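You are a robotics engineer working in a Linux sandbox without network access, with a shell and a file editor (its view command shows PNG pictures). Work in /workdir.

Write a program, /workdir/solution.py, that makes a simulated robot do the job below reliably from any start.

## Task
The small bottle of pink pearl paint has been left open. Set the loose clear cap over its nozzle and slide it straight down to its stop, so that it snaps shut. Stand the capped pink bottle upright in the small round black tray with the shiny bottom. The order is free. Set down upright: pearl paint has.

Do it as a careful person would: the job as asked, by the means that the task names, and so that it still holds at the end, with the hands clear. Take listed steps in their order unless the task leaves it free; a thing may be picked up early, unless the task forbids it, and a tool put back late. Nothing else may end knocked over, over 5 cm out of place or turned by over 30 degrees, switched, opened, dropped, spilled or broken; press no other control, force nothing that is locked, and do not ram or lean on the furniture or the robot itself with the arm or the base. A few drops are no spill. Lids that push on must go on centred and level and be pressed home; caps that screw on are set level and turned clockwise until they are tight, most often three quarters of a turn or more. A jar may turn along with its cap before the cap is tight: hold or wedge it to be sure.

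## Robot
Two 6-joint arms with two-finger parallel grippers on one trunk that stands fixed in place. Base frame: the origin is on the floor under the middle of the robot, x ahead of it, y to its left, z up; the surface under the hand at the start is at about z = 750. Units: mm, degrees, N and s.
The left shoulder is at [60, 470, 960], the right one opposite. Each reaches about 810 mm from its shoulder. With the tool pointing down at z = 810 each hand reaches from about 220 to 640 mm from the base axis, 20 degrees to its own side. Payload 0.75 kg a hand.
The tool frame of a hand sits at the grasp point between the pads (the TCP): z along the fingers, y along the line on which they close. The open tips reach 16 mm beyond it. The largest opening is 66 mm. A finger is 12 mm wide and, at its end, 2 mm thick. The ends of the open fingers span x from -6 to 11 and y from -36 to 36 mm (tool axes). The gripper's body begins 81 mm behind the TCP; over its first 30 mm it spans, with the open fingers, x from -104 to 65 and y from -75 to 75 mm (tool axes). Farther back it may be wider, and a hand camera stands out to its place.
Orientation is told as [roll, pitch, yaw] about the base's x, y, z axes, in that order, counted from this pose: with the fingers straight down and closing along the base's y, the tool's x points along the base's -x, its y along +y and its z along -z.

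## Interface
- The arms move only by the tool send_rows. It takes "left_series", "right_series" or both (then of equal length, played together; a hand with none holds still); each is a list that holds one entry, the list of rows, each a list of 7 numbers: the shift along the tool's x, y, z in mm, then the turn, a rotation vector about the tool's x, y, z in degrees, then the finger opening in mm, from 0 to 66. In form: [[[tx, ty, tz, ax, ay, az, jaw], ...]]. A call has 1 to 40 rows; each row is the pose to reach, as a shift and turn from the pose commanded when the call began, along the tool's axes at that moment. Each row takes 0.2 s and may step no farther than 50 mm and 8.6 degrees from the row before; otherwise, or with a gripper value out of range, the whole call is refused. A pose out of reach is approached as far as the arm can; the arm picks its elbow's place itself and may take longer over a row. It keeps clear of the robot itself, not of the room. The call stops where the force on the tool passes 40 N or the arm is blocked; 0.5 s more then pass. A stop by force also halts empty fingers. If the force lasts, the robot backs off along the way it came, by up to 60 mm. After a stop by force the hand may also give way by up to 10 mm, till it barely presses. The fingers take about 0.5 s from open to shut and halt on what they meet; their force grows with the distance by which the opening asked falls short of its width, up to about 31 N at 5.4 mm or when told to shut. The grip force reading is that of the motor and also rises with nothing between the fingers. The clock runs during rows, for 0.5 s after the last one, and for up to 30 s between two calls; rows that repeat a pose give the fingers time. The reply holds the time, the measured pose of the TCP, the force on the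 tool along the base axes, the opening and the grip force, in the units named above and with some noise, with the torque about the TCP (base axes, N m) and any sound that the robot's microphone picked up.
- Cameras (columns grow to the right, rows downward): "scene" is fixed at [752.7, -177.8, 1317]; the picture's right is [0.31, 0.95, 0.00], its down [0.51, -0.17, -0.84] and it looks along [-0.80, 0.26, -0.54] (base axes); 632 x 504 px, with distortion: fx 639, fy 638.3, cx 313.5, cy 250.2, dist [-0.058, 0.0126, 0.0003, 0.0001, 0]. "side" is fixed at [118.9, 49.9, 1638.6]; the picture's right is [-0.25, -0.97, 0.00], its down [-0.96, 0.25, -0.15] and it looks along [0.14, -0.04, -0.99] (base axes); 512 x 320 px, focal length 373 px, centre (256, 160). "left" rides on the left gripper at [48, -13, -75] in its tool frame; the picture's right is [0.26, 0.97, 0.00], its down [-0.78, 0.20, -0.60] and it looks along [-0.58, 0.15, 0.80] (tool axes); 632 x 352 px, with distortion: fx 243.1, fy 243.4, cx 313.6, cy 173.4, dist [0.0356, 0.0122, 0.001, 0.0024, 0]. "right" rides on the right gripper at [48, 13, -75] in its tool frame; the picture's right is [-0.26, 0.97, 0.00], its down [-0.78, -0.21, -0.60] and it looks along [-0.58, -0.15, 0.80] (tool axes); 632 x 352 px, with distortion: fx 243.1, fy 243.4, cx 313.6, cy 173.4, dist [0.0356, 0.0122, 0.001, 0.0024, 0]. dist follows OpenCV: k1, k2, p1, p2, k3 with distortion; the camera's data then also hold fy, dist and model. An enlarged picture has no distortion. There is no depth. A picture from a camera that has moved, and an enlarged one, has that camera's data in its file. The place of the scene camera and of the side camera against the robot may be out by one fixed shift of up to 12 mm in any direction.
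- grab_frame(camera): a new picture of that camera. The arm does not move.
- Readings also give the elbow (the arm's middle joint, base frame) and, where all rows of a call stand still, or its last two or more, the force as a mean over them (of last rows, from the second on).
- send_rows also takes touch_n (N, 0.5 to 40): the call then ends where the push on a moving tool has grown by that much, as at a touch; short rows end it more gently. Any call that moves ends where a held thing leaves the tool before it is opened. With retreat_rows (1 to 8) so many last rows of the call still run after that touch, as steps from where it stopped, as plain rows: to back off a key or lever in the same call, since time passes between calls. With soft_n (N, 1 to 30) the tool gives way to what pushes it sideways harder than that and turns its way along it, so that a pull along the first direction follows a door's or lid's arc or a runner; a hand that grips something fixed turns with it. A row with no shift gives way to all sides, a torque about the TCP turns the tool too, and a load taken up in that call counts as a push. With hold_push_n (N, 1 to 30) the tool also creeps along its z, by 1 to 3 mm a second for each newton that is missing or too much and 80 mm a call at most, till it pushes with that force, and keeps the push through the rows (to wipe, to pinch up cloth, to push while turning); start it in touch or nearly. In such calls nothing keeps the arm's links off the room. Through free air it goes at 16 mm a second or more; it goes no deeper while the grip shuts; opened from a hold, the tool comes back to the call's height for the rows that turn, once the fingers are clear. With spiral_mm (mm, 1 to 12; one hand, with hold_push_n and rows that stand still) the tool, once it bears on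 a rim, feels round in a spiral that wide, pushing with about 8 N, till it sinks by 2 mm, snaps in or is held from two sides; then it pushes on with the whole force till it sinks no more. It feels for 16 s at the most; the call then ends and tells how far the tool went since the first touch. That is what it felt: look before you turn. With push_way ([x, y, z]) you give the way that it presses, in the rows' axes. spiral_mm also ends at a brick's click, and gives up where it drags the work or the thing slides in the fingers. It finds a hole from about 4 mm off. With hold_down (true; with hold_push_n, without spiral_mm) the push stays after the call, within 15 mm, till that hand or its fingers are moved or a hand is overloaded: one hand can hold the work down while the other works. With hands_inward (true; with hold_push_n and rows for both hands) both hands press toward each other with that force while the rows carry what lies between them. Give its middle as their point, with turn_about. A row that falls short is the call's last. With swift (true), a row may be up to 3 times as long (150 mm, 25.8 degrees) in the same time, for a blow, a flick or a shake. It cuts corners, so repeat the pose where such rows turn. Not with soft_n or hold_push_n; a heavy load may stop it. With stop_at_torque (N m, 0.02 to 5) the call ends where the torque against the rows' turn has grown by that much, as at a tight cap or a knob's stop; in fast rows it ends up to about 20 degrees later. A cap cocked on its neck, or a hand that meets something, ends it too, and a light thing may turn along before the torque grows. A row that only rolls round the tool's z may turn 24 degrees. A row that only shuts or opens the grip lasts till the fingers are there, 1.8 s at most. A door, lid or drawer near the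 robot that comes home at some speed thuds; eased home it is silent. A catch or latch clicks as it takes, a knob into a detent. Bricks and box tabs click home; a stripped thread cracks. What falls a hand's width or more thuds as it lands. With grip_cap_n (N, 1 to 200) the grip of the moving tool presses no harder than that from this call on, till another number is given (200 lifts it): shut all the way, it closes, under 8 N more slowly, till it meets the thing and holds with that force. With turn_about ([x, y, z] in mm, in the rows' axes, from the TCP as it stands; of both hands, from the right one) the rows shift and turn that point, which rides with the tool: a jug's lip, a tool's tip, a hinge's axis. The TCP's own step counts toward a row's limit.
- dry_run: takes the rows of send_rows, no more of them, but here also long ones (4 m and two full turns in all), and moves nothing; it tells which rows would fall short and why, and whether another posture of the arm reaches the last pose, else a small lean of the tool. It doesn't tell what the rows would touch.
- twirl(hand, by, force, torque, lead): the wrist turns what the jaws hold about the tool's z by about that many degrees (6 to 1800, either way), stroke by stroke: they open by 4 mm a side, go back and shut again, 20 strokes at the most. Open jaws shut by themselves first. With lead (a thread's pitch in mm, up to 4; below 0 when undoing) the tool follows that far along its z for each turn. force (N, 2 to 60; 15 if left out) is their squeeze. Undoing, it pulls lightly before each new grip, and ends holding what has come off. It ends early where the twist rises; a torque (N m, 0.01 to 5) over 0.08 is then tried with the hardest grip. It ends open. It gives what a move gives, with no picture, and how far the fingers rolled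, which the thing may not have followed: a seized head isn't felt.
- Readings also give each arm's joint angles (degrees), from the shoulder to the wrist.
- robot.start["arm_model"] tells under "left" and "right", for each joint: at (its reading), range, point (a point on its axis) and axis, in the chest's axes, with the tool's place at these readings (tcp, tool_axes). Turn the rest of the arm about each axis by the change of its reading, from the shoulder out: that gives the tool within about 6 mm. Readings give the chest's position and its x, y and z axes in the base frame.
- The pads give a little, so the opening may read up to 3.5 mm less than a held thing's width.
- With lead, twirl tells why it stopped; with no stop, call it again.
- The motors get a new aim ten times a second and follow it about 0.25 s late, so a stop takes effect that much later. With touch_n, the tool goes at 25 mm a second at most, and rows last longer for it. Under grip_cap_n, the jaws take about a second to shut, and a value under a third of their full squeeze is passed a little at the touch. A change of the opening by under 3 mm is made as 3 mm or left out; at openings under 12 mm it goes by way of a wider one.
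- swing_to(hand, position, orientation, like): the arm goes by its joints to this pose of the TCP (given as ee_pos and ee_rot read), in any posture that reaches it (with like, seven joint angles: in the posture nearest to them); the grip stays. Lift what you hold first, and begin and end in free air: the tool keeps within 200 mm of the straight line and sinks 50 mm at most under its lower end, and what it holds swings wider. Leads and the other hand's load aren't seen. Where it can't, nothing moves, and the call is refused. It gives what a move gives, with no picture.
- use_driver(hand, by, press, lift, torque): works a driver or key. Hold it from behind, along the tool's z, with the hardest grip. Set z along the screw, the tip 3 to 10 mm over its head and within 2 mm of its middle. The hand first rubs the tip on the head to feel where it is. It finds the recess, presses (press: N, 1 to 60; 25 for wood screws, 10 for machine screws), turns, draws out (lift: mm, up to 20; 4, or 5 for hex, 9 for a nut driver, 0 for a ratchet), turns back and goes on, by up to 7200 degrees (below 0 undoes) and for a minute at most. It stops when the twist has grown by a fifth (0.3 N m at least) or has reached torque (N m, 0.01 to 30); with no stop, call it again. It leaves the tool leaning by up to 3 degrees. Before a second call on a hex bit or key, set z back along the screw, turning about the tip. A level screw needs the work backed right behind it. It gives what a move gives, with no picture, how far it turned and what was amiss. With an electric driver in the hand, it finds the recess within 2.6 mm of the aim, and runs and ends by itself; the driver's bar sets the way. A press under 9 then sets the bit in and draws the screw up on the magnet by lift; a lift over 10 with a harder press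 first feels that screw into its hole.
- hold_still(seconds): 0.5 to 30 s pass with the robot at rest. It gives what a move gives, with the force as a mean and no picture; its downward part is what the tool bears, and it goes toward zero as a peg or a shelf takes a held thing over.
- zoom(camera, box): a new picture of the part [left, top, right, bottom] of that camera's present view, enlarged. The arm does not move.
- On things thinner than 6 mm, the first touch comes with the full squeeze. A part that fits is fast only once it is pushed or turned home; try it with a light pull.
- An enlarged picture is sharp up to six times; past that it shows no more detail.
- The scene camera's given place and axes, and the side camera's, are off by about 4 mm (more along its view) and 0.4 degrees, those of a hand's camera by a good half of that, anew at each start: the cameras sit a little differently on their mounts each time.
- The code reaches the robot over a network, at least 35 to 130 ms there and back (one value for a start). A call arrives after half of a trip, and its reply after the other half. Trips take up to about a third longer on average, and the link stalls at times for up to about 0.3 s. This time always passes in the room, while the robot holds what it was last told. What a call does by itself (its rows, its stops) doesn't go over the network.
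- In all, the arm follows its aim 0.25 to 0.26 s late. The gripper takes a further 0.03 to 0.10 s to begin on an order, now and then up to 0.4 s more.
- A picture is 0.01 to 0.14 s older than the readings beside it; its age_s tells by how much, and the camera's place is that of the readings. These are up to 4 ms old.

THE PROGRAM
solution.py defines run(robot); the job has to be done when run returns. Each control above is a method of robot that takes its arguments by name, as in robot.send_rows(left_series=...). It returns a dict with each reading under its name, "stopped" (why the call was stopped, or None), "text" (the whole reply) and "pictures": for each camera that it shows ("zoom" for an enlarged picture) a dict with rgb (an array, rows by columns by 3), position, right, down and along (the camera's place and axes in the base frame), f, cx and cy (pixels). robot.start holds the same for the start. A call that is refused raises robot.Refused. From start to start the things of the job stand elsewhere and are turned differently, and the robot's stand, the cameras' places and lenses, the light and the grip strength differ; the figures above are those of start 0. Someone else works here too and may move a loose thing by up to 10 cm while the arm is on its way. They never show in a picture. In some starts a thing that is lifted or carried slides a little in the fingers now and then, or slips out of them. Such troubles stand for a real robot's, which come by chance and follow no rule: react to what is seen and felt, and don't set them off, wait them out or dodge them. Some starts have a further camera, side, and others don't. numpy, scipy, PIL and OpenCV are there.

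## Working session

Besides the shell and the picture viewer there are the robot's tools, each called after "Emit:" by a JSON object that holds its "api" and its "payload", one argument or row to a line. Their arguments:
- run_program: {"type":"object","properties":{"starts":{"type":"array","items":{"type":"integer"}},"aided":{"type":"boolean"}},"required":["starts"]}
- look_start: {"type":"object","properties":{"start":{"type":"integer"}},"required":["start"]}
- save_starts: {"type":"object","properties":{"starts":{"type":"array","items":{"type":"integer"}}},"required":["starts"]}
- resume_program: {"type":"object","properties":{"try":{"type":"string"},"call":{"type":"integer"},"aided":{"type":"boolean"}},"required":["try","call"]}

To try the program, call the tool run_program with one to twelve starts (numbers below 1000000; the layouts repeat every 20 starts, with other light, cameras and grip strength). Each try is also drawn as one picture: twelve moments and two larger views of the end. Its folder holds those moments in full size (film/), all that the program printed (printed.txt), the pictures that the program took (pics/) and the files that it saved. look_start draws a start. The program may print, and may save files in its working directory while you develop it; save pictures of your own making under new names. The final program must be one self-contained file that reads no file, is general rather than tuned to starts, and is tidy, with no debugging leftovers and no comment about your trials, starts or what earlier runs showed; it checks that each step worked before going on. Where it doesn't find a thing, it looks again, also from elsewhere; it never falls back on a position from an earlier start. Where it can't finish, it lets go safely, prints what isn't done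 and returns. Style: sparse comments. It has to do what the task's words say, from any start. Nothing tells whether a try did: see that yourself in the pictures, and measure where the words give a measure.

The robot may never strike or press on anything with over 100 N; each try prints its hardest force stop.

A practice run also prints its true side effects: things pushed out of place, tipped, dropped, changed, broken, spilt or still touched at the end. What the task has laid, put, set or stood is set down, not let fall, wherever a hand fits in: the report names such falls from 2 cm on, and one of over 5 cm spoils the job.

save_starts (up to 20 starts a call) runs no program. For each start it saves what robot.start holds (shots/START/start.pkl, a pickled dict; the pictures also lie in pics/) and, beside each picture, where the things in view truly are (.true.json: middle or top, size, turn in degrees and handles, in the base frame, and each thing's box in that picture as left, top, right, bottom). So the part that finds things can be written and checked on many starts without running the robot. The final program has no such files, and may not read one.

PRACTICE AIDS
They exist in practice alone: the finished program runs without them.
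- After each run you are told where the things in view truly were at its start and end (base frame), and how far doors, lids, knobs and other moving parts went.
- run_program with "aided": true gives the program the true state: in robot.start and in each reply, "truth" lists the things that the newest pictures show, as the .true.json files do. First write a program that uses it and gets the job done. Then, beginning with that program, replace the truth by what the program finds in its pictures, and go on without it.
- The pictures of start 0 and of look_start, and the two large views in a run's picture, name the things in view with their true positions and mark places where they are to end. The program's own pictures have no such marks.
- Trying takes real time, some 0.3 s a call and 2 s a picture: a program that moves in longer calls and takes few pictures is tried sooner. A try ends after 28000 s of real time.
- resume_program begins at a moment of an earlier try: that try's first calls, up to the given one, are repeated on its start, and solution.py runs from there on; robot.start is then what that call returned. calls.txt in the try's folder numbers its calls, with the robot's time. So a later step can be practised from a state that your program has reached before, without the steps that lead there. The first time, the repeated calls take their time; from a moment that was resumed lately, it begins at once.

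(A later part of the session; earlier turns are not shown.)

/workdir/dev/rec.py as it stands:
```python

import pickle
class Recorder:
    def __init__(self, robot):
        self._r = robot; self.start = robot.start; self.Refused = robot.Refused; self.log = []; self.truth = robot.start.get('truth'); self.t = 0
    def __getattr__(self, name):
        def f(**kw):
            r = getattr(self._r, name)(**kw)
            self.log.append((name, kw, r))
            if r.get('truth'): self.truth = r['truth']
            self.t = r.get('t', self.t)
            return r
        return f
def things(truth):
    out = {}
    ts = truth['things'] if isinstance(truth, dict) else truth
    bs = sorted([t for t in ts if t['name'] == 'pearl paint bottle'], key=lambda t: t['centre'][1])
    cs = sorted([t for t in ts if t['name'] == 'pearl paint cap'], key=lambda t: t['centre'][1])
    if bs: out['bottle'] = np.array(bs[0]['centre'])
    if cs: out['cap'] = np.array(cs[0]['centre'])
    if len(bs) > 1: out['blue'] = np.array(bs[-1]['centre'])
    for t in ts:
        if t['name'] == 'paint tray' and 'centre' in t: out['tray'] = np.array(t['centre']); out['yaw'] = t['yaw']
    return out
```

```bash
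cd /workdir && cat build.sh && wc -l src/*.py dev/*.py && cat src/a_head.py src/b_shapes.py src/c_vision.py
```

```text
#!/bin/sh
cd /workdir
if [ "$1" = final ]; then cat src/[a-f]_*.py > solution.py; else cat src/[a-f]_*.py dev/rec.py dev/harness.py $1 > solution.py; fi
python3 -m py_compile solution.py && wc -l solution.py
   53 src/a_head.py
   54 src/b_shapes.py
  218 src/c_vision.py
  259 src/d_hand.py
   91 src/e_plan.py
  299 src/f_job.py
   12 dev/an2.py
   37 dev/an3.py
   19 dev/an4.py
   17 dev/an5.py
  179 dev/base.py
   32 dev/ex1.py
   23 dev/ex10.py
   20 dev/ex2.py
   25 dev/ex3.py
   27 dev/ex4.py
   29 dev/ex5.py
   36 dev/ex6.py
   10 dev/ex7.py
   39 dev/ex8.py
   24 dev/ex9.py
   15 dev/geo.py
   51 dev/harness.py
   12 dev/l1.py
   19 dev/l2.py
   41 dev/l3.py
   11 dev/l4.py
   17 dev/l5.py
   13 dev/l6.py
   10 dev/l7.py
   88 dev/learn.py
   19 dev/montage.py
   32 dev/ortho.py
   18 dev/plot.py
   24 dev/rec.py
   51 dev/reg.py
   13 dev/t1.py
   19 dev/t2.py
   13 dev/t3.py
   14 dev/t4.py
 1983 total
"""Cap the pink pearl paint bottle and stand it in the black tray."""
import copy
from collections import namedtuple

import cv2
import numpy as np
from scipy.spatial.transform import Rotation

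TABLE = 750.0
UP = np.array([0.0, 0.0, 1.0])
DOWN = np.diag([-1.0, 1.0, -1.0])


def turn(vector):
    return cv2.Rodrigues(np.radians(np.asarray(vector, float)))[0]


def turn_vector(R):
    return Rotation.from_matrix(R).as_rotvec(degrees=True)


def unit(v):
    return v / (np.linalg.norm(v) + 1e-12)


def angle_between(a, b):
    return np.degrees(np.arctan2(np.linalg.norm(np.cross(a, b)), a @ b))


def turn_onto(a, b):
    return turn(unit(np.cross(a, b)) * angle_between(a, b))


def heading(yaw):
    return turn(yaw * UP)[:, 0]


def azimuth(v):
    return np.degrees(np.arctan2(v[1], v[0]))


def apart(a, b):
    return np.linalg.norm((a - b)[:2])


def at_height(p, z):
    return np.array([p[0], p[1], z])


def tool_axes(yaw, tilt=0.0):
    """Fingers down, leaning by tilt so that they point along yaw."""
    return turn(yaw * UP) @ turn([0, -tilt, 0]) @ DOWN


# ---------------------------------------------------------------- shapes

# Pictures are read as pinkness, blueness and brightness of the logarithmic colours.
CHANNELS = np.float32([[0.5, -1, 0.5], [-0.5, 0, 0.5], [1 / 3, 1 / 3, 1 / 3]])
PINK, COOL, BRIGHT = range(3)
EDGE_WEIGHTS = np.float32([2.0, 2.0, 1.0])

# A shape is a set of convex parts; a sign tells whether a part has more of the colour than its surroundings.
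Shape = namedtuple('Shape', 'name parts signs channel contrast grain middle')


class Sighting(namedtuple('Sighting', 'shape foot axes score share', defaults=(1.0, 1.0))):
    @property
    def axis(self):
        return self.axes[:, 2]

    @property
    def middle(self):
        return self.foot + self.axes @ self.shape.middle

    @property
    def upright(self):
        return angle_between(self.axis, UP) < 12

    @property
    def clouds(self):
        return [self.foot + part @ self.axes.T for part in self.shape.parts]


def lathe(*profile, sides=40):
    a = np.linspace(0, 2 * np.pi, sides, endpoint=False)
    return np.vstack([np.c_[r * np.cos(a), r * np.sin(a), np.full(sides, z)] for r, z in profile])


def fingers(opening):
    finger = np.array([[x, y + opening / 2, z] for xs, ys, z in (((-2, 8), (0, 1.85), 16), ((-24.3, 20.1), (6.4, 29.8), -45))
                       for x in xs for y in ys])
    return Shape('fingers', [finger, finger * [1, -1, 1]], [1, 1], COOL, 0.01, 1.0, np.array([3.0, 0, 10]))


SEAT = 65.2
BOTTLE = Shape('pink bottle',
               [lathe((12.78, 6), (12.78, 39.45)),
                lathe((12.85, 39.45), (12.85, 42.1), (12.17, 47.6), (10.16, 52.2), (7.25, 54.1)),
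                lathe((7.69, 53.5), (7.69, 62.5), (7.05, 65.0)),
                lathe((4.53, 65.4), (4.1, 69.5), (1.1, 82.8))],
               [-1, 1, 0, 1], PINK, 0.02, 1.0, 45 * UP)
OTHER_BOTTLE = BOTTLE._replace(name='blue bottle')
CAP = Shape('cap',
            [lathe((7.4, 0), (6.92, 7.6), (6.2, 11.3), (3.84, 15.3)), lathe((3.14, 15.3), (2.93, 18.9), (1.92, 20.6))],
            [1, 0], PINK, 0.004, 0.5, 9 * UP)
TRAY = Shape('tray', [lathe((47, 11), (47, 12), sides=8)], [1], COOL, 0.03, 2.0, 12 * UP)


# ---------------------------------------------------------------- pictures

class View:
    """A picture without distortion, with its camera's place."""

    def __init__(self, picture):
        self.rgb = picture['rgb']
        self.size = np.array(self.rgb.shape[1::-1])
        self.place = np.array(picture['position'], float)
        self.axes = np.array([picture[k] for k in ('right', 'down', 'along')], float)
        self.f = picture['f']
        self.centre = np.array([picture['cx'], picture['cy']]) - 0.5
        self.fingers = []
        self.cache = {}

    def smooth(self, blur):
        if blur not in self.cache:
            self.cache[blur] = cv2.GaussianBlur(self.rgb.astype(np.float32), (0, 0), blur) + 8
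        return self.cache[blur]

    def colours(self, blur):
        return np.log(self.smooth(blur)) @ CHANNELS.T

    def sample(self, uv, blur):
        return cv2.remap(self.smooth(blur), uv.astype(np.float32), None, cv2.INTER_LINEAR,
                         borderMode=cv2.BORDER_REPLICATE)

    def project(self, points):
        d = (points - self.place) @ self.axes.T
        return self.centre + self.f * d[..., :2] / np.maximum(d[..., 2:], 5.0)

    def lift(self, uv, z):
        ray = np.r_[(uv - self.centre) / self.f, 1] @ self.axes
        return self.place + ray * (z - self.place[2]) / min(ray[2], -1e-3)

    def scale(self, point):
        return self.f / max((point - self.place) @ self.axes[2], 5.0)

    def shows(self, uv, margin=0):
        return np.all((uv >= margin) & (uv <= self.size - 1 - margin), axis=-1)

    def hull(self, cloud):
        uv = self.project(cloud)
        order = cv2.convexHull(uv.astype(np.float32), returnPoints=False)[:, 0]
        side = np.roll(uv[order], -1, 0) - uv[order]
        length = np.linalg.norm(side, axis=1)
        return order, uv[order], length, side[:, ::-1] * [1, -1] / (length[:, None] + 1e-9)

    def hidden(self, uv, cloud, margin):
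        _, corners, length, normals = self.hull(cloud)
        keep = length > 1e-3
        return (uv @ normals[keep].T - (corners * normals).sum(1)[keep]).max(1) < margin

    def open_area(self, clouds, margin):
        mask = np.ones(self.rgb.shape[:2], np.uint8)
        for cloud in clouds:
            cv2.fillConvexPoly(mask, np.round(self.hull(cloud)[1]).astype(np.int32), 0)
        return cv2.erode(mask, np.ones((2 * margin + 1,) * 2, np.uint8))


def outline(view, shape, origin, axes, cover):
    """Visible edge points of a shape (in its own axes), their normals and their colour's sign."""
    clouds = [origin + part @ axes.T for part in shape.parts]
    depth = [np.linalg.norm(cloud.mean(0) - view.place) for cloud in clouds]
    spacing = np.clip(shape.grain * view.scale(origin), 2, 5)
    cover = [(cloud, 4) for cloud in cover]
    points, normals, signs = [], [], []
    for k in np.argsort(depth):
        order, _, length, normal = view.hull(clouds[k])
        ends = np.cumsum(length)
        along = np.arange(0, ends[-1], max(spacing, ends[-1] / 1500))
        i = np.searchsorted(ends, along, side='right')
        a, b = order[i], np.roll(order, -1)[i]
        share = 1 - (ends[i] - along) / length[i]
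        far = (clouds[k] - view.place) @ view.axes[2]
        share = share * far[a] / (share * far[a] + (1 - share) * far[b])
        body = shape.parts[k][a] + share[:, None] * (shape.parts[k][b] - shape.parts[k][a])
        uv = view.project(origin + body @ axes.T)
        seen = view.shows(uv, 4)
        for cloud, margin in cover:
            seen &= ~view.hidden(uv, cloud, margin)
        cover.append((clouds[k], 2))
        points.append(body[seen])
        normals.append(normal[i][seen])
        signs.append(np.full(seen.sum(), shape.signs[k]))
    return np.vstack(points), np.vstack(normals), np.concatenate(signs)


def slide(view, shape, origin, guesses, cover, reach):
    """Slides the outline over the picture, for each guess of the axes; best matches first."""
    scale = view.scale(origin)
    shrink = max(1.0, shape.grain * scale)
    small = lambda image: cv2.resize(image, None, fx=1 / shrink, fy=1 / shrink, interpolation=cv2.INTER_AREA)
    colour = cv2.GaussianBlur(small(view.colours(1.0)[..., shape.channel]), (0, 0), 1.0)
    slope = np.dstack(np.gradient(colour)[::-1])
    slope /= np.linalg.norm(slope, axis=2, keepdims=True) + shape.contrast
    slope *= small(view.open_area(cover, int(2 * shrink)))[..., None]
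    pad = int(reach * scale / shrink) + 1
    slope = np.pad(slope, ((pad, pad), (pad, pad), (0, 0))).astype(np.float32)
    matches = []
    for axes in guesses:
        start = origin - axes @ shape.middle
        body, normals, signs = outline(view, shape, start, axes, [])
        if np.abs(signs).sum() < 8:
            continue
        cells = np.round((view.project(start + body @ axes.T) + 0.5) / shrink - 0.5).astype(int)
        cells = np.clip(cells, 0, np.array(colour.shape[::-1]) - 1)
        kernel = np.zeros(colour.shape + (2,), np.float32)
        np.add.at(kernel, (cells[:, 1], cells[:, 0]), -normals * signs[:, None] / np.abs(signs).sum())
        scores = cv2.matchTemplate(slope, kernel, cv2.TM_CCORR)
        _, score, _, best = cv2.minMaxLoc(scores)
        shift = (np.array(best) - pad) * shrink / scale @ view.axes[:2]
        matches.append((score, start + shift, axes))
    return sorted(matches, key=lambda match: -match[0])


def edge_offsets(view, shape, uv, normals, signs, reach):
    """How far along each normal the picture's edge lies, and how clear that edge is."""
    stride = max(1.0, reach / 5)
    steps = np.arange(-6, 7) * stride if reach > 5 else np.arange(-reach - 1, reach + 2.0)
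    rgb = view.sample(uv[:, None] + steps[None, :, None] * normals[:, None], 2.0 if stride > 2 else 1.0)
    colours = (np.log(rgb) if reach > 5 else rgb / rgb.mean(1, keepdims=True)) @ CHANNELS.T
    slope = (colours[:, :-2] - colours[:, 2:]) / 2
    strength = np.linalg.norm(slope * EDGE_WEIGHTS, axis=2)
    if reach > 5:
        signed = slope[..., shape.channel] * signs[:, None] * EDGE_WEIGHTS[shape.channel]
        strength = np.where(signs[:, None] != 0, np.maximum(signed, 0), 0.3 * strength)
    steps = steps[1:-1]
    best = (strength * np.exp(-0.5 * (steps / reach) ** 2)).argmax(1).clip(1, len(steps) - 2)
    before, peak, after = (strength[np.arange(len(uv)), best + k] for k in (-1, 0, 1))
    fine = (0.5 * (after - before) / np.maximum(2 * peak - before - after, 1e-6)).clip(-1, 1)
    return steps[best] + fine * stride, peak / (peak + 0.02)


def refine(view, shape, origin, axes, cover, doubt, frame=np.eye(3)):
    """Fits the outline to the edges; doubt is how far shift and turn may stray along the frame's axes."""
    stiffness = np.kron(np.eye(2), frame) @ np.diag(np.asarray(doubt, float) ** -2) @ np.kron(np.eye(2), frame).T
    moved = np.zeros(6)
    grain = shape.grain * view.scale(origin)
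    for reach in [max(6.0, k * grain) for k in (4, 3, 2, 1.5)] + [4, 3, 2, 2]:
        body, normals, signs = outline(view, shape, origin, axes, cover)
        if len(body) < 20:
            return None
        points = origin + body @ axes.T
        offsets, clear = edge_offsets(view, shape, view.project(points), normals, signs, reach)
        d = (points - view.place) @ view.axes.T
        pull = np.c_[normals, -(normals * d[:, :2]).sum(1) / d[:, 2]] @ view.axes * view.f / d[:, 2:]
        pivot = origin + axes @ shape.middle
        jacobian = np.c_[pull, np.radians(np.cross(points - pivot, pull))]
        step, spread = np.zeros(6), 0.35 * reach
        for width in (3, 1.5, 1, 1):
            weights = clear / (1 + ((jacobian @ step - offsets) / (width * spread)) ** 2) / (2 * spread) ** 2
            step = np.linalg.solve((jacobian.T * weights) @ jacobian + stiffness,
                                   (jacobian.T * weights) @ offsets - stiffness @ moved)
        moved += step
        axes = turn(step[3:]) @ axes
        origin = pivot + step[:3] - axes @ shape.middle
    uv = view.project(origin + np.vstack(shape.parts) @ axes.T)
    free = view.shows(uv)
    for cloud in cover:
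        free &= ~view.hidden(uv, cloud, 0)
    return Sighting(shape, origin, axes, agreement(view, shape, origin, axes, cover), free.mean())


def agreement(view, shape, origin, axes, cover):
    """From 0 to 1: how well the picture's colour changes across the outline as it should."""
    body, normals, signs = outline(view, shape, origin, axes, cover)
    if np.abs(signs).sum() < 15:
        return 0.0
    uv = view.project(origin + body @ axes.T)
    gap = max(2.0, 1.2 * shape.grain * view.scale(origin))
    ways = np.stack([-normals, normals, normals[:, ::-1] * [1, -1], normals[:, ::-1] * [-1, 1]], 1)
    colour = np.log(view.sample(uv[:, None] + gap * ways, 2.0 if gap > 3 else 1.0)) @ CHANNELS[shape.channel]
    across, along = colour[:, 0] - colour[:, 1], colour[:, 2] - colour[:, 3]
    return float(signs @ (across / (np.hypot(across, along) + 2 * shape.contrast)) / np.abs(signs).sum())


def match(view, shape, middle, guesses, reach, doubt, cover=(), frame=np.eye(3), tries=1):
    cover = view.fingers + list(cover)
    found = [refine(view, shape, origin, axes, cover, doubt, frame)
             for _, origin, axes in slide(view, shape, middle, guesses, cover, reach)[:tries]]
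    return max(filter(None, found), key=lambda s: s.score, default=None)


def candidates(view, shape):
    """Places on the table that have the shape's colours, likeliest first."""
    x, y = np.meshgrid(np.arange(180, 640, 2.0), np.arange(-380, 440, 2.0), indexing='ij')
    grid = np.dstack([x, y, np.full_like(x, TABLE + shape.middle[2])])
    uv = view.project(grid).astype(np.float32)
    seen = cv2.remap(view.open_area(view.fingers, 4), uv, None, cv2.INTER_NEAREST).astype(np.float32)
    if seen.sum() < 500:
        return []
    colours = np.log(view.sample(uv, 0.8)) @ CHANNELS.T
    pink, cool, bright = np.moveaxis(colours - np.median(colours[seen > 0], 0), 2, 0)

    def around(values, mm):
        return cv2.GaussianBlur((values * seen).astype(np.float32), (0, 0), mm / 2)

    if shape is CAP:
        spots = np.stack([around(c, 3) / np.maximum(around(1, 3), 0.7) for c in (pink, cool, bright)])
        rings = np.stack([np.roll(spots, np.round(9 * heading(a)[:2]).astype(int), (1, 2)) for a in range(0, 360, 30)])
        rosy, pale, _ = spots - np.percentile(rings, 75, axis=0)
        light = spots[2] - np.median(rings[:, 2], 0)
        score = np.minimum(rosy / 0.04, 1) + np.clip(pale / 0.2, -0.5, 0.3) + 4 * np.minimum(light + 0.05, 0)
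        score -= 8 * np.percentile(np.abs(rings[:, 0]), 75, axis=0) + 3 * (1 - around(1, 4))
        score -= 3 * around((np.abs(around(pink, 1.5)) > 0.18) | (bright > 1.2), 6)
    elif shape is TRAY:
        score = around((around(cool, 2) > 0.06) & (bright < -0.2) & (np.abs(around(pink, 3)) < 0.15) & (x > 200), 25)
        score -= around(bright > 0.5, 25)
    else:
        paint = (pink > 0.15) & (cool > 0.35) if shape is OTHER_BOTTLE else (pink > 0.25) & (cool < 0.35)
        score = around(paint, 6) * (0.5 + np.minimum(10 * around(pink < -0.08, 15), 0.5))
    score = score * seen
    window = np.ones((31, 31) if shape is TRAY else (15, 15), np.uint8)
    peaks = (score >= cv2.dilate(score, window)) & (score > 0.33)
    return list(grid[peaks][np.argsort(-score[peaks])])
```

```bash
cd /workdir && cat src/d_hand.py src/e_plan.py
```

```text
# ---------------------------------------------------------------- arms

class Setback(Exception):
    """A step did not work; the table has to be looked at afresh."""


class Arm:
    """Kinematics of one arm, in the frame of its readings."""
    JOINTS = [0, 1, 3, 4, 5, 6]

    def __init__(self, start, side):
        model = start['arm_model'][side]
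        chest, centre = np.array(start['chest axes']).T, np.array(start['chest position'])
        self.zero = np.array(model['at'])[self.JOINTS]
        self.limits = np.array(model['range'])[self.JOINTS]
        self.points = np.array(model['point'])[self.JOINTS] @ chest.T + centre
        self.axes = np.array([unit(chest @ model['axis'][k]) for k in self.JOINTS])
        self.tcp = chest @ model['tcp'] + centre
        self.tool = Rotation.from_matrix(chest @ np.array(model['tool_axes']).T).as_matrix()
        self.shoulder = self.points[1]
        self.wrist = self.tool.T @ (self.points[4] - self.tcp)
        self.length = np.linalg.norm(self.points[[2, 4]] - self.points[[1, 2]], axis=1).sum()

    def forward(self, q):
        """Position, axes and the Jacobian (mm and degrees per degree) of the tool."""
        R, shift, axes, points = np.eye(3), np.zeros(3), [], []
        for axis, point, angle in zip(self.axes, self.points, q - self.zero):
            axes.append(R @ axis)
            points.append(R @ point + shift)
            step = turn(axis * angle)
            shift = shift + R @ (point - step @ point)
            R = R @ step
        p = R @ self.tcp + shift
        return p, R @ self.tool, np.hstack([np.radians(np.cross(axes, p - points)), axes]).T

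    def inverse(self, p, R, q):
        q = np.array(q, float)
        for _ in range(50):
            at, axes, jacobian = self.forward(q)
            error = np.r_[p - at, turn_vector(R @ axes.T)]
            if np.abs(error).max() < 1e-3:
                return q
            step = np.linalg.solve(jacobian.T @ jacobian + 1e-6 * np.eye(6), jacobian.T @ error)
            q += step / max(1, np.abs(step).max() / 15)
        return None

    def slack(self, p, R):
        return self.length - np.linalg.norm(p + R @ self.wrist - self.shoulder)

    def posture(self, p, R):
        """Joint angles for that pose with the elbow up, or None."""
        if self.slack(p, R) < 6:
            return None
        seed = self.zero.copy()
        seed[0] += self.axes[0, 2] * (azimuth(p + R @ self.wrist - self.shoulder) - azimuth(self.tcp - self.shoulder))
        twist = self.forward(seed)[1].T @ R
        seed[5] += np.sign(self.axes[5] @ self.tool[:, 2]) * azimuth([twist[0, 0] + twist[1, 1], twist[1, 0] - twist[0, 1]])
        q = self.inverse(p, R, seed)
        if q is None:
            return None
        q[5] = (q[5] + 180) % 360 - 180
        return q if np.all((q > self.limits[:, 0] + 6) & (q < self.limits[:, 1] - 6)) else None


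class Camera:
    def __init__(self, robot, name):
        self.robot, self.name = robot, name
        self.lens = View(robot.start['pictures'][name])

    def snap(self, box):
        return View(self.robot.zoom(camera=self.name, box=[int(round(v)) for v in box])['pictures']['zoom'])

    def placed(self, view):
        return view

    def look(self, points=None, margin=0.0):
        """A picture enlarged on the points, or the whole view; None if they are outside it."""
        size = self.lens.size
        if points is None:
            return self.placed(self.snap([0, 0, *size]))
        lens = self.placed(copy.copy(self.lens))
        uv = lens.project(points)
        if lens.shows(uv).mean() < 0.3:
            return None
        spare = margin * lens.scale(points.mean(0))
        low, high = np.maximum(uv.min(0) - spare, 0), np.minimum(uv.max(0) + spare, size)
        half = size * np.clip(((high - low) / size).max(), 1 / 6, 1) / 2
        centre = np.clip((low + high) / 2, half, size - half)
        return self.placed(self.snap([*(centre - half), *(centre + half)]))


class Hand(Camera):
    """One arm with its gripper and camera. Poses are corrected by what the camera has shown of the table."""
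    # Degrees that each joint gives under one newton metre.
    GIVE = np.array([0.2, 0.2, 0.2, 0.3, 0.3, 0.3])

    def __init__(self, robot, side):
        super().__init__(robot, side)
        self.sign = 1 if side == 'left' else -1
        self.arm = Arm(robot.start, side)
        self.reading = robot.start
        self.lean, self.rise = np.eye(3), 0.0
        self.mount, self.calibrated = (np.zeros(3), np.eye(3)), False
        self.aim, self.aim_known = self.read_pose(), False
        self.jaw = 66.0
        p, R = self.read_pose()
        self.lens.place, self.lens.axes = R.T @ (self.lens.place - p), self.lens.axes @ R
        # How far each joint stays off its command while its angle falls and while it grows.
        self.lag = np.array([[0.12, 2.6, 0.6, 0.1, 0.1, 0.2], [-0.12, 0.35, -0.1, -0.1, -0.1, -0.2]])

    def read(self, name):
        return np.array(self.reading[f'{self.name}_{name}'], float)

    @property
    def opening(self):
        return float(self.read('opening'))

    def read_pose(self):
        return self.read('ee_pos'), Rotation.from_euler('xyz', self.read('ee_rot'), degrees=True).as_matrix() @ DOWN

    def pose(self):
        p, R = self.read_pose()
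        return p + self.rise * UP, self.lean @ R

    def raw(self, p, R):
        return p - self.rise * UP, self.lean.T @ R

    def joints(self):
        read = self.read('joint angles')[Arm.JOINTS]
        q = self.arm.inverse(*self.read_pose(), read)
        return read if q is None else q

    def posture(self, p, R):
        q = self.arm.posture(*self.raw(p, R))
        if q is None:
            raise Setback(f'a place is beyond the reach of the {self.name} arm')
        return q

    def swing(self, p, R):
        like = np.insert(self.posture(p, R), 2, 0.0)
        p, R = self.raw(p, R)
        rpy = Rotation.from_matrix(R @ DOWN).as_euler('xyz', degrees=True)
        self.reading = self.robot.swing_to(hand=self.name, position=p.tolist(), orientation=rpy.tolist(), like=like.tolist())
        self.aim, self.aim_known = (p, R), True
        self.check_stop()

    def check_stop(self):
        if self.reading['stopped']:
            self.aim, self.aim_known = self.read_pose(), False
            raise Setback(f'the {self.name} arm was stopped: {self.reading["stopped"]}')

    def send(self, poses):
        """Commands a run of poses, cut into rows and calls that the robot accepts."""
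        path = [self.aim]
        for p, R in poses:
            p0, R0 = path[-1]
            spin = turn_vector(R @ R0.T)
            parts = int(max(np.linalg.norm(p - p0) / 35, np.linalg.norm(spin) / 8)) + 1
            path += [(p0 + (p - p0) * k / parts, turn(spin * k / parts) @ R0) for k in range(1, parts + 1)]
        for first in range(1, len(path), 40):
            (p0, R0), chunk = self.aim, path[first:first + 40]
            rows = [np.r_[R0.T @ (p - p0), turn_vector(R0.T @ R), self.jaw].tolist() for p, R in chunk]
            self.reading = self.robot.send_rows(**{self.name + '_series': [rows]})
            self.aim = chunk[-1]
            self.check_stop()

    def trail(self, change):
        return self.lag.mean(0) + np.clip(change / 0.06, -1, 1) * (self.lag[1] - self.lag[0]) / 2

    def go(self, p=None, R=None, step=14.0, load=None):
        """Moves in a straight line, commanding each joint ahead by what its friction and weight take."""
        here, axes = self.pose()
        p, R = here if p is None else p, axes if R is None else R
        start, goal = self.joints(), self.posture(p, R)
        count = int(max(3, np.linalg.norm(p - here) / step + 1, np.abs(goal - start).max() / 5 + 1))
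        path = [start]
        for share in np.arange(1, count + 1) / count:
            blend = start + (goal - start) * share
            q = self.arm.inverse(here + (p - here) * share - self.rise * UP, self.arm.forward(blend)[1], blend)
            path.append(blend if q is None else q)
        changes = np.diff(path, axis=0) * count
        commands = path[1:] - self.trail(changes)
        if load:
            commands -= self.GIVE * np.degrees(self.arm.forward(start)[2][2]) * load / 1000
        before = self.arm.inverse(*self.aim, start)
        if before is not None:
            commands[0] += 0.25 * (before - start + path[1] - commands[0])
        self.send([self.arm.forward(q)[:2] for q in [*commands, commands[-1]]])
        if load is None and self.aim_known:
            reached = self.joints()
            for j in np.flatnonzero((np.abs(changes[-1]) > 0.06) & ((reached - start) * np.sign(changes[-1]) > 0.05)):
                way = int(changes[-1, j] > 0)
                self.lag[way, j] += 0.3 * np.clip(reached[j] - commands[-1, j] - self.lag[way, j], -0.4, 0.4)

    def settle(self, p, R, tolerance=0.7, step=14.0):
        for _ in range(5):
            self.go(p, R, step)
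            if np.linalg.norm(self.pose()[0] - p) < tolerance:
                break

    def grip(self, opening):
        self.jaw = float(opening)
        self.send([self.aim] * 4)

    def bear_down(self, p, R, force, lowest):
        """Sinks along the vertical through p until something bears that force; False if nothing does."""
        load = 0.0
        for _ in range(30):
            height = self.pose()[0][2]
            if height < lowest:
                break
            self.go(at_height(p, height - 1.5), R, load=load)
            sank = height - self.pose()[0][2]
            if sank < 0.5 and load >= force:
                return True
            load = min(force, load + max(3.0, load / 2)) if sank < 0.5 else load if sank < 2.5 else 0.0
        return False

    def to_room(self, held):
        p, R = self.pose()
        return held._replace(foot=p + R @ held.foot, axes=R @ held.axes)

    def to_tool(self, seen):
        p, R = self.pose()
        return seen._replace(foot=R.T @ (seen.foot - p), axes=R.T @ seen.axes)

    def snap(self, box):
        view = super().snap(box)
        p, R = self.read_pose()
        view.place, view.axes = R.T @ (view.place - p), view.axes @ R
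        return view

    def placed(self, view):
        (p, R), (offset, twist) = self.pose(), self.mount
        view.place = p + R @ twist.T @ (view.place - offset)
        view.axes = view.axes @ twist @ R.T
        view.fingers = [p + part @ R.T for part in fingers(self.opening).parts]
        return view

    def calibrate(self):
        """Finds how the camera sits on the gripper from the outline of the fingers."""
        shape = fingers(self.opening)
        centre, half = self.lens.project(shape.middle), self.lens.size / 5
        view = self.snap([*(centre - half), *(centre + half)])
        seen = match(view, shape, shape.middle, [np.eye(3)], 5, [2, 2, 3, 0.2, 0.2, 0.2])
        self.calibrated = seen is not None and seen.score > 0.35
        if self.calibrated:
            self.mount = seen.foot, seen.axes

    def level(self, seen, floor):
        """Takes a thing that stands on the floor as the measure of vertical and of height; gives it corrected."""
        p = self.pose()[0]
        fix = turn_onto(seen.axis, UP)
        foot = p + fix @ (seen.foot - p)
        self.lean = fix @ self.lean
        self.rise += floor - foot[2]
        return seen._replace(foot=at_height(foot, floor), axes=fix @ seen.axes)


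# ---------------------------------------------------------------- planning

CRUISE = TABLE + 138
PINCH = np.array([2.0, 0.0, 11.0])
GRIP = {'cap': (8.5, 36.0), 'pink bottle': (38.0, 52.0)}  # height of the grip on the thing, opening on the way in


def gripper_points(opening):
    share = np.linspace(0, 1, 7)[:, None, None]
    jaws = [part[:4] + share * (part[4:] - part[:4]) for part in fingers(opening).parts]
    body = [[x, y, z] for x in np.linspace(-104, 65, 9) for y in np.linspace(-75, 75, 8) for z in (-81, -111)]
    camera = [[x, y, z] for x, z in ((65, -62), (48, -75)) for y in (-35, 0, 35)]
    sight = PINCH + share[:, 0] * [46, 0, -86]
    return np.vstack([*jaws[0], *jaws[1], body, camera, sight])


def bulk(seen):
    """Balls (x, y, z, radius) that fill a thing."""
    if seen.shape is TRAY:
        balls = [[*(42 * heading(a) + 6 * UP), 6] for a in range(0, 360, 15)]
    elif seen.shape is CAP:
        balls = [[0, 0, 9, 10]]
    else:
        balls = [[0, 0, z, r] for z, r in ((12, 14), (27, 14), (42, 14), (58, 9), (70, 9), (80, 8))]
    balls = np.array(balls, float)
    return np.c_[seen.foot + balls[:, :3] @ seen.axes.T, balls[:, 3]]


def clearance(points, others):
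    if not others:
        return 100.0
    balls = np.vstack([bulk(seen) for seen in others])
    return (np.linalg.norm(points[:, None] - balls[:, :3], axis=2) - balls[:, 3]).min()


def grip_place(seen, R):
    """Where the tool has to be, with those axes, to pinch the thing while the tips stay off what it rests on."""
    p = seen.foot + GRIP[seen.shape.name][0] * seen.axis - R @ PINCH
    floor = seen.foot[2] + 3.5 if seen.upright else bulk(seen)[0, 2] - (5 if seen.shape is CAP else 9)
    tips = p + np.array([[-2, 0, 16], [8, 0, 16]]) @ R.T
    return p + R[:, 2] / R[2, 2] * max(0.0, floor - tips[:, 2].min())


def way_in(p, R):
    """The places passed on the way down to p: at cruising height, and a little short of p along the fingers."""
    near = p - 42 * R[:, 2]
    return at_height(near, max(CRUISE, near[2])), near


def strain(hand, seen, R, others):
    """How awkward it is to hold the thing with those axes; infinite if it cannot be done."""
    p = grip_place(seen, R)
    places = [*way_in(p, R), p]
    slack = min(hand.arm.slack(*hand.raw(place, R)) for place in places)
    if slack < 12:
        return np.inf
    points = gripper_points(GRIP[seen.shape.name][1]) @ R.T
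    room = min(clearance(place + points, others) for place in [*places, (places[0] + places[1]) / 2, (places[1] + p) / 2])
    q = hand.arm.posture(*hand.raw(p, R)) if room > 4 else None
    if q is None or abs(q[5]) > 160:
        return np.inf
    return (max(0, 50 - slack) / 10) ** 2 + (max(0, 30 - room) / 5) ** 2 + abs(q[5]) / 90 + abs(q[3]) / 45


def best_stance(hand, seen, tilt, others):
    """(strain, axes) of the easiest way to hold a standing thing with that tilt."""
    outward = azimuth(seen.foot - hand.arm.shoulder)
    options = [tool_axes(outward + swing, tilt) for swing in range(-150, 151, 15)]
    return min(((strain(hand, seen, R, others), R) for R in options), key=lambda option: option[0])


def best_carry(hands, start, end, start_others, end_others):
    """(hand, axes at the start, axes at the end) for taking a standing cap from one place to another, or None."""
    plans = []
    for hand in hands:
        for tilt in (0, 10, 20, 28, 35):
            last, R1 = best_stance(hand, end, tilt, end_others)
            first, R0 = best_stance(hand, start, tilt, start_others) if last < np.inf else (np.inf, None)
            if first < np.inf:
                plans.append((first + last + (tilt / 12) ** 2, hand, R0, R1))
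    return min(plans, key=lambda plan: plan[0])[1:] if plans else None


def cap_on(bottle):
    return Sighting(CAP, bottle.foot + SEAT * bottle.axis, bottle.axes)


def standing(shape, foot):
    return Sighting(shape, foot, np.eye(3))
```

```bash
cd /workdir && cat src/f_job.py dev/rec.py dev/harness.py
```

```text
# ---------------------------------------------------------------- the job

TRAY_FLOOR = TABLE + 2
LEANING = [turn([a, b, 0]) for a in (0, -4, 4) for b in (0, -4, 4)]
LYING = [turn(a * UP) @ turn([0, 90, 0]) for a in range(0, 360, 12)]
TURNED = [turn(a * UP) for a in range(0, 45, 9)]


def convincing(seen, share=0.6):
    return seen is not None and seen.share >= share and seen.score > (0.55 if seen.shape is CAP else 0.45)


Load = namedtuple('Load', 'hand held home axes')


class Moved(Exception):
    """A thing is not as it was planned for, but its new place is known."""


class Job:
    def __init__(self, robot):
        self.robot = robot
        self.hands = [Hand(robot, 'right'), Hand(robot, 'left')]
        self.scene = Camera(robot, 'scene')
        self.known = {}
        self.snapped = False
        self.push = 14.0
        self.load = None

    # ---- seeing

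    def others(self, *shapes):
        return [seen for seen in self.known.values() if all(seen.shape is not shape for shape in shapes)]

    def in_tray(self, seen):
        return TRAY.name in self.known and apart(seen.foot, self.known[TRAY.name].foot) < 30

    def accept(self, camera, seen):
        if isinstance(camera, Hand) and seen.upright and seen.shape.name in GRIP and seen.share > 0.75:
            seen = camera.level(seen, TRAY_FLOOR if self.in_tray(seen) else TABLE)
        self.known[seen.shape.name] = seen
        return seen

    def identify(self, camera, shape, spot, reach, cover=()):
        """Looks closely at a spot for the shape, standing or lying."""
        span = np.linalg.norm(np.vstack(shape.parts) - shape.middle, axis=1).max()
        points = spot + span * np.vstack([np.eye(3), -np.eye(3)]) * [1, 1, 0 if shape is TRAY else 1]
        view = camera.look(points, reach)
        if view is None:
            return None
        if shape is TRAY:
            fits = [match(view, shape, spot, TURNED, reach, [20, 20, 2, 0.3, 0.3, 8], cover)]
        else:
            low = view.lift(view.project(spot), TABLE + np.vstack(shape.parts)[:, 0].max())
            fits = [match(view, shape, spot, LEANING, reach, [20, 20, 15, 4, 4, 4], cover),
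                    match(view, shape, low, LYING, reach, [20, 20, 10, 6, 6, 10], cover, tries=2)]
            fits = [seen for seen in fits if seen and
                    abs(seen.middle[2] - (spot[2] if seen.upright else low[2])) < 0.05 * np.linalg.norm(spot - view.place) + 12]
        return max((seen for seen in fits if convincing(seen, 0.45)), key=lambda seen: seen.score, default=None)

    def scan(self, camera, shapes, cover=()):
        """Searches a camera's whole view for the shapes."""
        view = camera.look()
        view.fingers += list(cover)
        found = []
        for shape in shapes:
            for spot in candidates(view, shape)[:3 if shape is CAP else 2]:
                seen = self.identify(camera, shape, spot, 30 if shape is TRAY else 10, cover)
                if seen and not any(np.linalg.norm(seen.middle - bulk(other)[:, :3], axis=1).min() < 16
                                    for other in self.others(shape, TRAY) if shape is CAP):
                    found.append(seen)
                    break
        for seen in found[::-1]:
            self.accept(camera, seen) if seen is found[0] else self.known.update({seen.shape.name: seen})
        return found

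    def survey(self, shapes):
        """Passes the hands over the table until the shapes are all known."""
        missing = lambda: [shape for shape in shapes if shape.name not in self.known]
        for y, z, xs in ((140, 1000, (255, 345, 435)), (40, 950, (225, 290, 360, 430)), (250, 970, (235, 310, 390, 470))):
            for hand in self.hands:
                for x in xs:
                    place, R = np.array([x, hand.sign * y, z], float), tool_axes(-15 * hand.sign)
                    if not missing():
                        return
                    if hand.arm.slack(*hand.raw(place, R)) > 15:
                        self.travel(hand, place, R)
                        hand.grip(66)
                        if not hand.calibrated:
                            hand.calibrate()
                        self.scan(hand, missing())
            if missing():
                self.park()
                self.scan(self.scene, missing())
            if [shape for shape in missing() if shape is not OTHER_BOTTLE] == []:
                return

    def find(self, shape):
        if shape.name not in self.known:
            self.survey([s for s in (BOTTLE, CAP, TRAY, OTHER_BOTTLE) if s is not CAP or not self.snapped])
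        return self.known.get(shape.name)

    def track(self, hand, seen, reach, cover=(), view=None, share=0.3):
        """Fits a thing again near where it is expected; None if it is not there."""
        view = view or hand.look(np.vstack(seen.clouds), reach)
        if view is None:
            return None
        doubt = [20, 20, 2, 0.3, 0.3, 8] if seen.shape is TRAY else [10, 10, 8, 4, 4, 4]
        again = match(view, seen.shape, seen.middle, TURNED if seen.shape is TRAY else [seen.axes], reach, doubt, cover)
        return again if convincing(again, share) else None

    def locate(self, hand, seen, cover=()):
        """Finds a thing on arriving above it, also if it has been moved meanwhile."""
        again = self.identify(hand, seen.shape, seen.middle, 22, cover)
        if again:
            return self.accept(hand, again)
        del self.known[seen.shape.name]
        for camera in (hand, self.scene):
            if self.scan(camera, [seen.shape], cover):
                return self.known[seen.shape.name]
        raise Setback(f'the {seen.shape.name} is no longer where it was')

    def weigh_up(self, hand, held, view=None, reach=6):
        """Measures how the thing sits in the fingers, in the tool's axes."""
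        if hand.opening < 6:
            raise Setback(f'the {held.shape.name} is not in the fingers')
        seen, R = hand.to_room(held), hand.pose()[1]
        view = view or hand.look(np.vstack(seen.clouds), reach)
        swings = [turn(a * R[:, 1]) @ seen.axes for a in (0, -8, 8, -16, 16, -28, 28)]
        again = view and match(view, held.shape, seen.middle, swings, reach, [4, 1, 4, 1.5, 10, 1.5], frame=R, tries=3)
        if not convincing(again, 0.25):
            raise Setback(f'the {held.shape.name} cannot be made out in the fingers')
        return hand.to_tool(again)

    # ---- moving

    def lift(self, hand, height=CRUISE):
        p = hand.pose()[0]
        if p[2] < height - 6:
            hand.go(at_height(p, height))

    def park(self, *hands):
        for hand in hands or self.hands:
            home = np.array([300.0, 380.0 * hand.sign, 1000.0])
            if not hand.aim_known or np.linalg.norm(hand.pose()[0] - home) > 40:
                self.lift(hand, 960)
                hand.swing(home, tool_axes(-15 * hand.sign))

    def travel(self, hand, p, R):
        self.park(*(other for other in self.hands if other is not hand or not hand.aim_known))
        self.lift(hand)
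        hand.go(p, R)

    def pick(self, hand, seen, R, carrier=None):
        """Grips a thing; a cap that sits on a bottle is aimed at through that carrier."""
        watched = carrier or seen
        aim = lambda: grip_place(cap_on(watched) if carrier else watched, R)
        self.travel(hand, way_in(aim(), R)[0], R)
        if not hand.calibrated:
            hand.calibrate()
        before, watched = watched, self.locate(hand, watched)
        if apart(watched.middle, before.middle) > 35 or angle_between(watched.axis, before.axis) > 25:
            raise Moved
        hand.grip(GRIP[seen.shape.name][1])
        hand.go(way_in(aim(), R)[0], R)
        for stage in range(5):
            hand.settle(way_in(aim(), R)[1] if stage == 0 else aim(), R, 2.0 if stage == 0 else 0.8, step=10)
            again = self.track(hand, watched, 10 if stage == 0 else 6)
            if again is None:
                raise Setback(f'the {watched.shape.name} is lost from sight')
            if not again.upright:
                R = turn((azimuth(again.axis) - azimuth(before.axis)) * UP) @ R
            watched = before = self.accept(hand, again) if stage == 0 else again
            if stage and np.linalg.norm(aim() - hand.pose()[0]) < 1.5:
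                break
        hand.grip(0)
        if hand.opening < 8:
            raise Setback(f'the fingers missed the {seen.shape.name}')
        self.load = Load(hand, hand.to_tool(watched), watched, hand.pose()[1])
        self.known.pop(watched.shape.name, None)
        return self.load.held

    def hold_over(self, hand, held, foot, R, axis=UP):
        """The tool's pose, near those axes, that puts the held thing's foot there and its axis that way."""
        R = turn_onto(R @ held.axis, axis) @ R
        return foot - R @ held.foot, R

    def set_down(self, hand, held, seen, R):
        """Lowers the held thing into the place and attitude of seen, lets go and leaves."""
        p, R = self.hold_over(hand, held, seen.foot, R, seen.axis)
        hand.go(at_height(p, max(hand.pose()[0][2], p[2] + 8)), R)
        hand.settle(p + 5 * UP, R, 1.5, step=8)
        if not hand.bear_down(p, R, 3.0, p[2] - 12):
            raise Setback(f'the {held.shape.name} did not touch down')
        self.let_go(hand, held.shape)

    def let_go(self, hand, shape):
        hand.go(load=0)
        hand.grip(hand.opening + 24)
        self.load = None
        p, R = hand.pose()
        hand.go(way_in(p, R)[1], R, step=8)
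        self.lift(hand)

    # ---- the steps

    def cap_bottle(self, cap, bottle, loose_on_nozzle=False):
        plan = best_carry(self.hands, cap, cap_on(bottle), self.others(CAP, *[BOTTLE] * loose_on_nozzle), self.others(CAP, BOTTLE))
        if plan is None:
            raise Setback('no hand reaches both the cap and the bottle')
        hand, R0, R = plan
        held = self.pick(hand, cap, R0)
        self.lift(hand)
        held = self.weigh_up(hand, held)
        for _ in range(4):
            p, R = self.hold_over(hand, held, bottle.foot + (SEAT + 46) * UP, R)
            hand.go(p - 20 * at_height(R[:, 2], 0), R)
            before, bottle = bottle, self.locate(hand, bottle, hand.to_room(held).clouds)
            if not bottle.upright:
                raise Setback('the bottle has fallen')
            if apart(bottle.foot, before.foot) < 8:
                break
        self.slide_on(hand, held, bottle, R)

    def slide_on(self, hand, held, bottle, R):
        held = self.weigh_up(hand, held)
        for _ in range(5):
            p, R = self.hold_over(hand, held, bottle.foot + (SEAT + 24) * UP, R)
            hand.go(at_height(p, max(p[2], hand.pose()[0][2] - 12)), R)
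            hand.settle(p, R, 0.6, step=8)
            cap = hand.to_room(held)
            bottle = self.track(hand, bottle, 6, cap.clouds)
            if bottle is None:
                raise Setback('the bottle is lost from sight')
            bottle = self.accept(hand, bottle)
            cap = hand.to_room(held)
            if apart(cap.foot, bottle.foot) < 1.0 and angle_between(cap.axis, UP) < 1.5:
                break
        p, R = self.hold_over(hand, held, bottle.foot + SEAT * UP, R)
        hand.settle(p + 12 * UP, R, 0.8, step=4)
        hand.settle(p + 4 * UP, R, 0.8, step=3)
        while True:
            hand.bear_down(p, R, self.push, p[2] - 5)
            hand.go(load=0)
            seated = hand.pose()[0]
            hand.go(seated + 8 * UP, R, step=3, load=0)
            raised = self.track(hand, bottle, 10, hand.to_room(held).clouds)
            if raised and raised.foot[2] > bottle.foot[2] + 3:
                break
            if self.push >= 30:
                raise Setback('the cap does not snap shut')
            self.push = min(30.0, self.push + 8)
        self.snapped = True
        self.load = self.load._replace(held=hand.to_tool(raised), home=bottle, axes=R)
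        self.set_down(hand, self.load.held, bottle, R)

    def deliver(self, bottle, tray):
        goal = standing(BOTTLE, at_height(tray.foot, TRAY_FLOOR))
        others = self.others(CAP, BOTTLE)
        plan = best_carry(self.hands, cap_on(bottle), cap_on(goal), others, others)
        if plan is None:
            raise Setback('no hand reaches both the bottle and the tray')
        hand, R0, R = plan
        held = self.pick(hand, cap_on(bottle), R0, carrier=bottle)
        hand.go(hand.pose()[0] + 26 * UP, step=8)
        held = self.weigh_up(hand, held)
        for _ in range(4):
            hand.go(*self.hold_over(hand, held, at_height(tray.foot, TABLE + 26), R), step=10)
            before, tray = tray, self.locate(hand, tray, hand.to_room(held).clouds)
            if apart(tray.foot, before.foot) < 6:
                break
        held = self.weigh_up(hand, held)
        goal = standing(BOTTLE, at_height(tray.foot, TRAY_FLOOR))
        self.set_down(hand, held, goal, R)
        self.locate(hand, self.known.setdefault(BOTTLE.name, goal))

    def advance(self):
        """Does the next thing that is needed; True when nothing is."""
        bottle = self.find(BOTTLE)
        if not self.snapped:
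            self.cap_bottle(self.find(CAP), bottle)
        elif not self.in_tray(bottle):
            self.deliver(bottle, self.find(TRAY))
        else:
            return True
        return False


def run(robot):
    job = Job(robot)
    job.park()
    for _ in range(6):
        try:
            if job.advance():
                break
        except Moved:
            pass
    job.park()

import pickle
class Recorder:
    def __init__(self, robot):
        self._r = robot; self.start = robot.start; self.Refused = robot.Refused; self.log = []; self.truth = robot.start.get('truth'); self.t = 0
    def __getattr__(self, name):
        def f(**kw):
            r = getattr(self._r, name)(**kw)
            self.log.append((name, kw, r))
            if r.get('truth'): self.truth = r['truth']
            self.t = r.get('t', self.t)
            return r
        return f
def things(truth):
    out = {}
    ts = truth['things'] if isinstance(truth, dict) else truth
    bs = sorted([t for t in ts if t['name'] == 'pearl paint bottle'], key=lambda t: t['centre'][1])
    cs = sorted([t for t in ts if t['name'] == 'pearl paint cap'], key=lambda t: t['centre'][1])
    if bs: out['bottle'] = np.array(bs[0]['centre'])
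    if cs: out['cap'] = np.array(cs[0]['centre'])
    if len(bs) > 1: out['blue'] = np.array(bs[-1]['centre'])
    for t in ts:
        if t['name'] == 'paint tray' and 'centre' in t: out['tray'] = np.array(t['centre']); out['yaw'] = t['yaw']
    return out

import os, sys, traceback
_run = run
_match = match
_L = open('log.txt', 'w')
def _say(*a):
    print('%6.1f' % _R.t, len(_R.log), *a, file=_L, flush=True)
_n = [0]
def match(view, shape, middle, guesses, reach, doubt, cover=(), frame=np.eye(3), tries=1):
    s = _match(view, shape, middle, guesses, reach, doubt, cover, frame, tries)
    _n[0] += 1
    im = (255 * (view.rgb / 255.) ** 0.7).astype('uint8').copy()
    if s is not None:
        b, n, sg = outline(view, s.shape, s.foot, s.axes, list(view.fingers) + list(cover))
        for u in view.project(s.foot + b @ s.axes.T):
            cv2.circle(im, (int(round(u[0])), int(round(u[1]))), 1, (0, 255, 0), -1)
    cv2.putText(im, '%d %s %s %s' % (_n[0], shape.name, sys._getframe(1).f_code.co_name, s and '%.2f %.2f' % (s.score, s.share)), (5, 20), 0, 0.6, (255, 255, 0), 1)
    cv2.imwrite('fit%03d.jpg' % _n[0], im[..., ::-1])
    _say('  fit', _n[0], shape.name, sys._getframe(1).f_code.co_name, s and '%.2f %.2f foot %s axis %s' % (s.score, s.share, s.foot, np.degrees(s.axis)))
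    return s
_go = Hand.go
def _go2(self, p=None, R=None, step=14.0, load=None):
    q0 = self.joints()
    try:
        _go(self, p, R, step, load)
    finally:
        here = self.pose()[0]; q = self.joints(); c = self.arm.inverse(*self.aim, q)
        _say('go', self.name[0], here, 'err', None if p is None else here - p, 'F', self.read('wrist_force'), 'jaw', self.opening, '' if load is None else 'load %.1f dq %s lag %s' % (load, np.round(q - q0, 2).tolist(), c is not None and np.round(q - c, 2).tolist()), self.reading['stopped'] or '')
Hand.go = _go2
def _wrap(cls, name):
    f = getattr(cls, name)
    def g(self, *a, **k):
        T = things(_R.truth) if _R.truth else {}
        _say('>>', name, *['%s %s' % (n, T[n]) for n in ('cap', 'bottle', 'tray') if n in T])
        try:
            return f(self, *a, **k)
        except Exception as e:
            _say('!!', name, type(e).__name__, e)
            raise
    setattr(cls, name, g)
for _k in ('survey', 'pick', 'slide_on', 'deliver', 'set_down', 'let_go', 'cap_bottle', 'stand_up', 'recover', 'verify'):
    if hasattr(Job, _k): _wrap(Job, _k)
def run(robot):
    global _R
    np.set_printoptions(suppress=True, precision=1, linewidth=250)
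    _R = Recorder(robot)
    try:
        _run(_R)
    finally:
        for name, kw, r in _R.log:
            if r.get('stopped') or 'click' in r.get('text', '') or 'thud' in r.get('text', ''): _say('TEXT', r.get('t'), r['text'][:400].replace('\n', ' | '))
```

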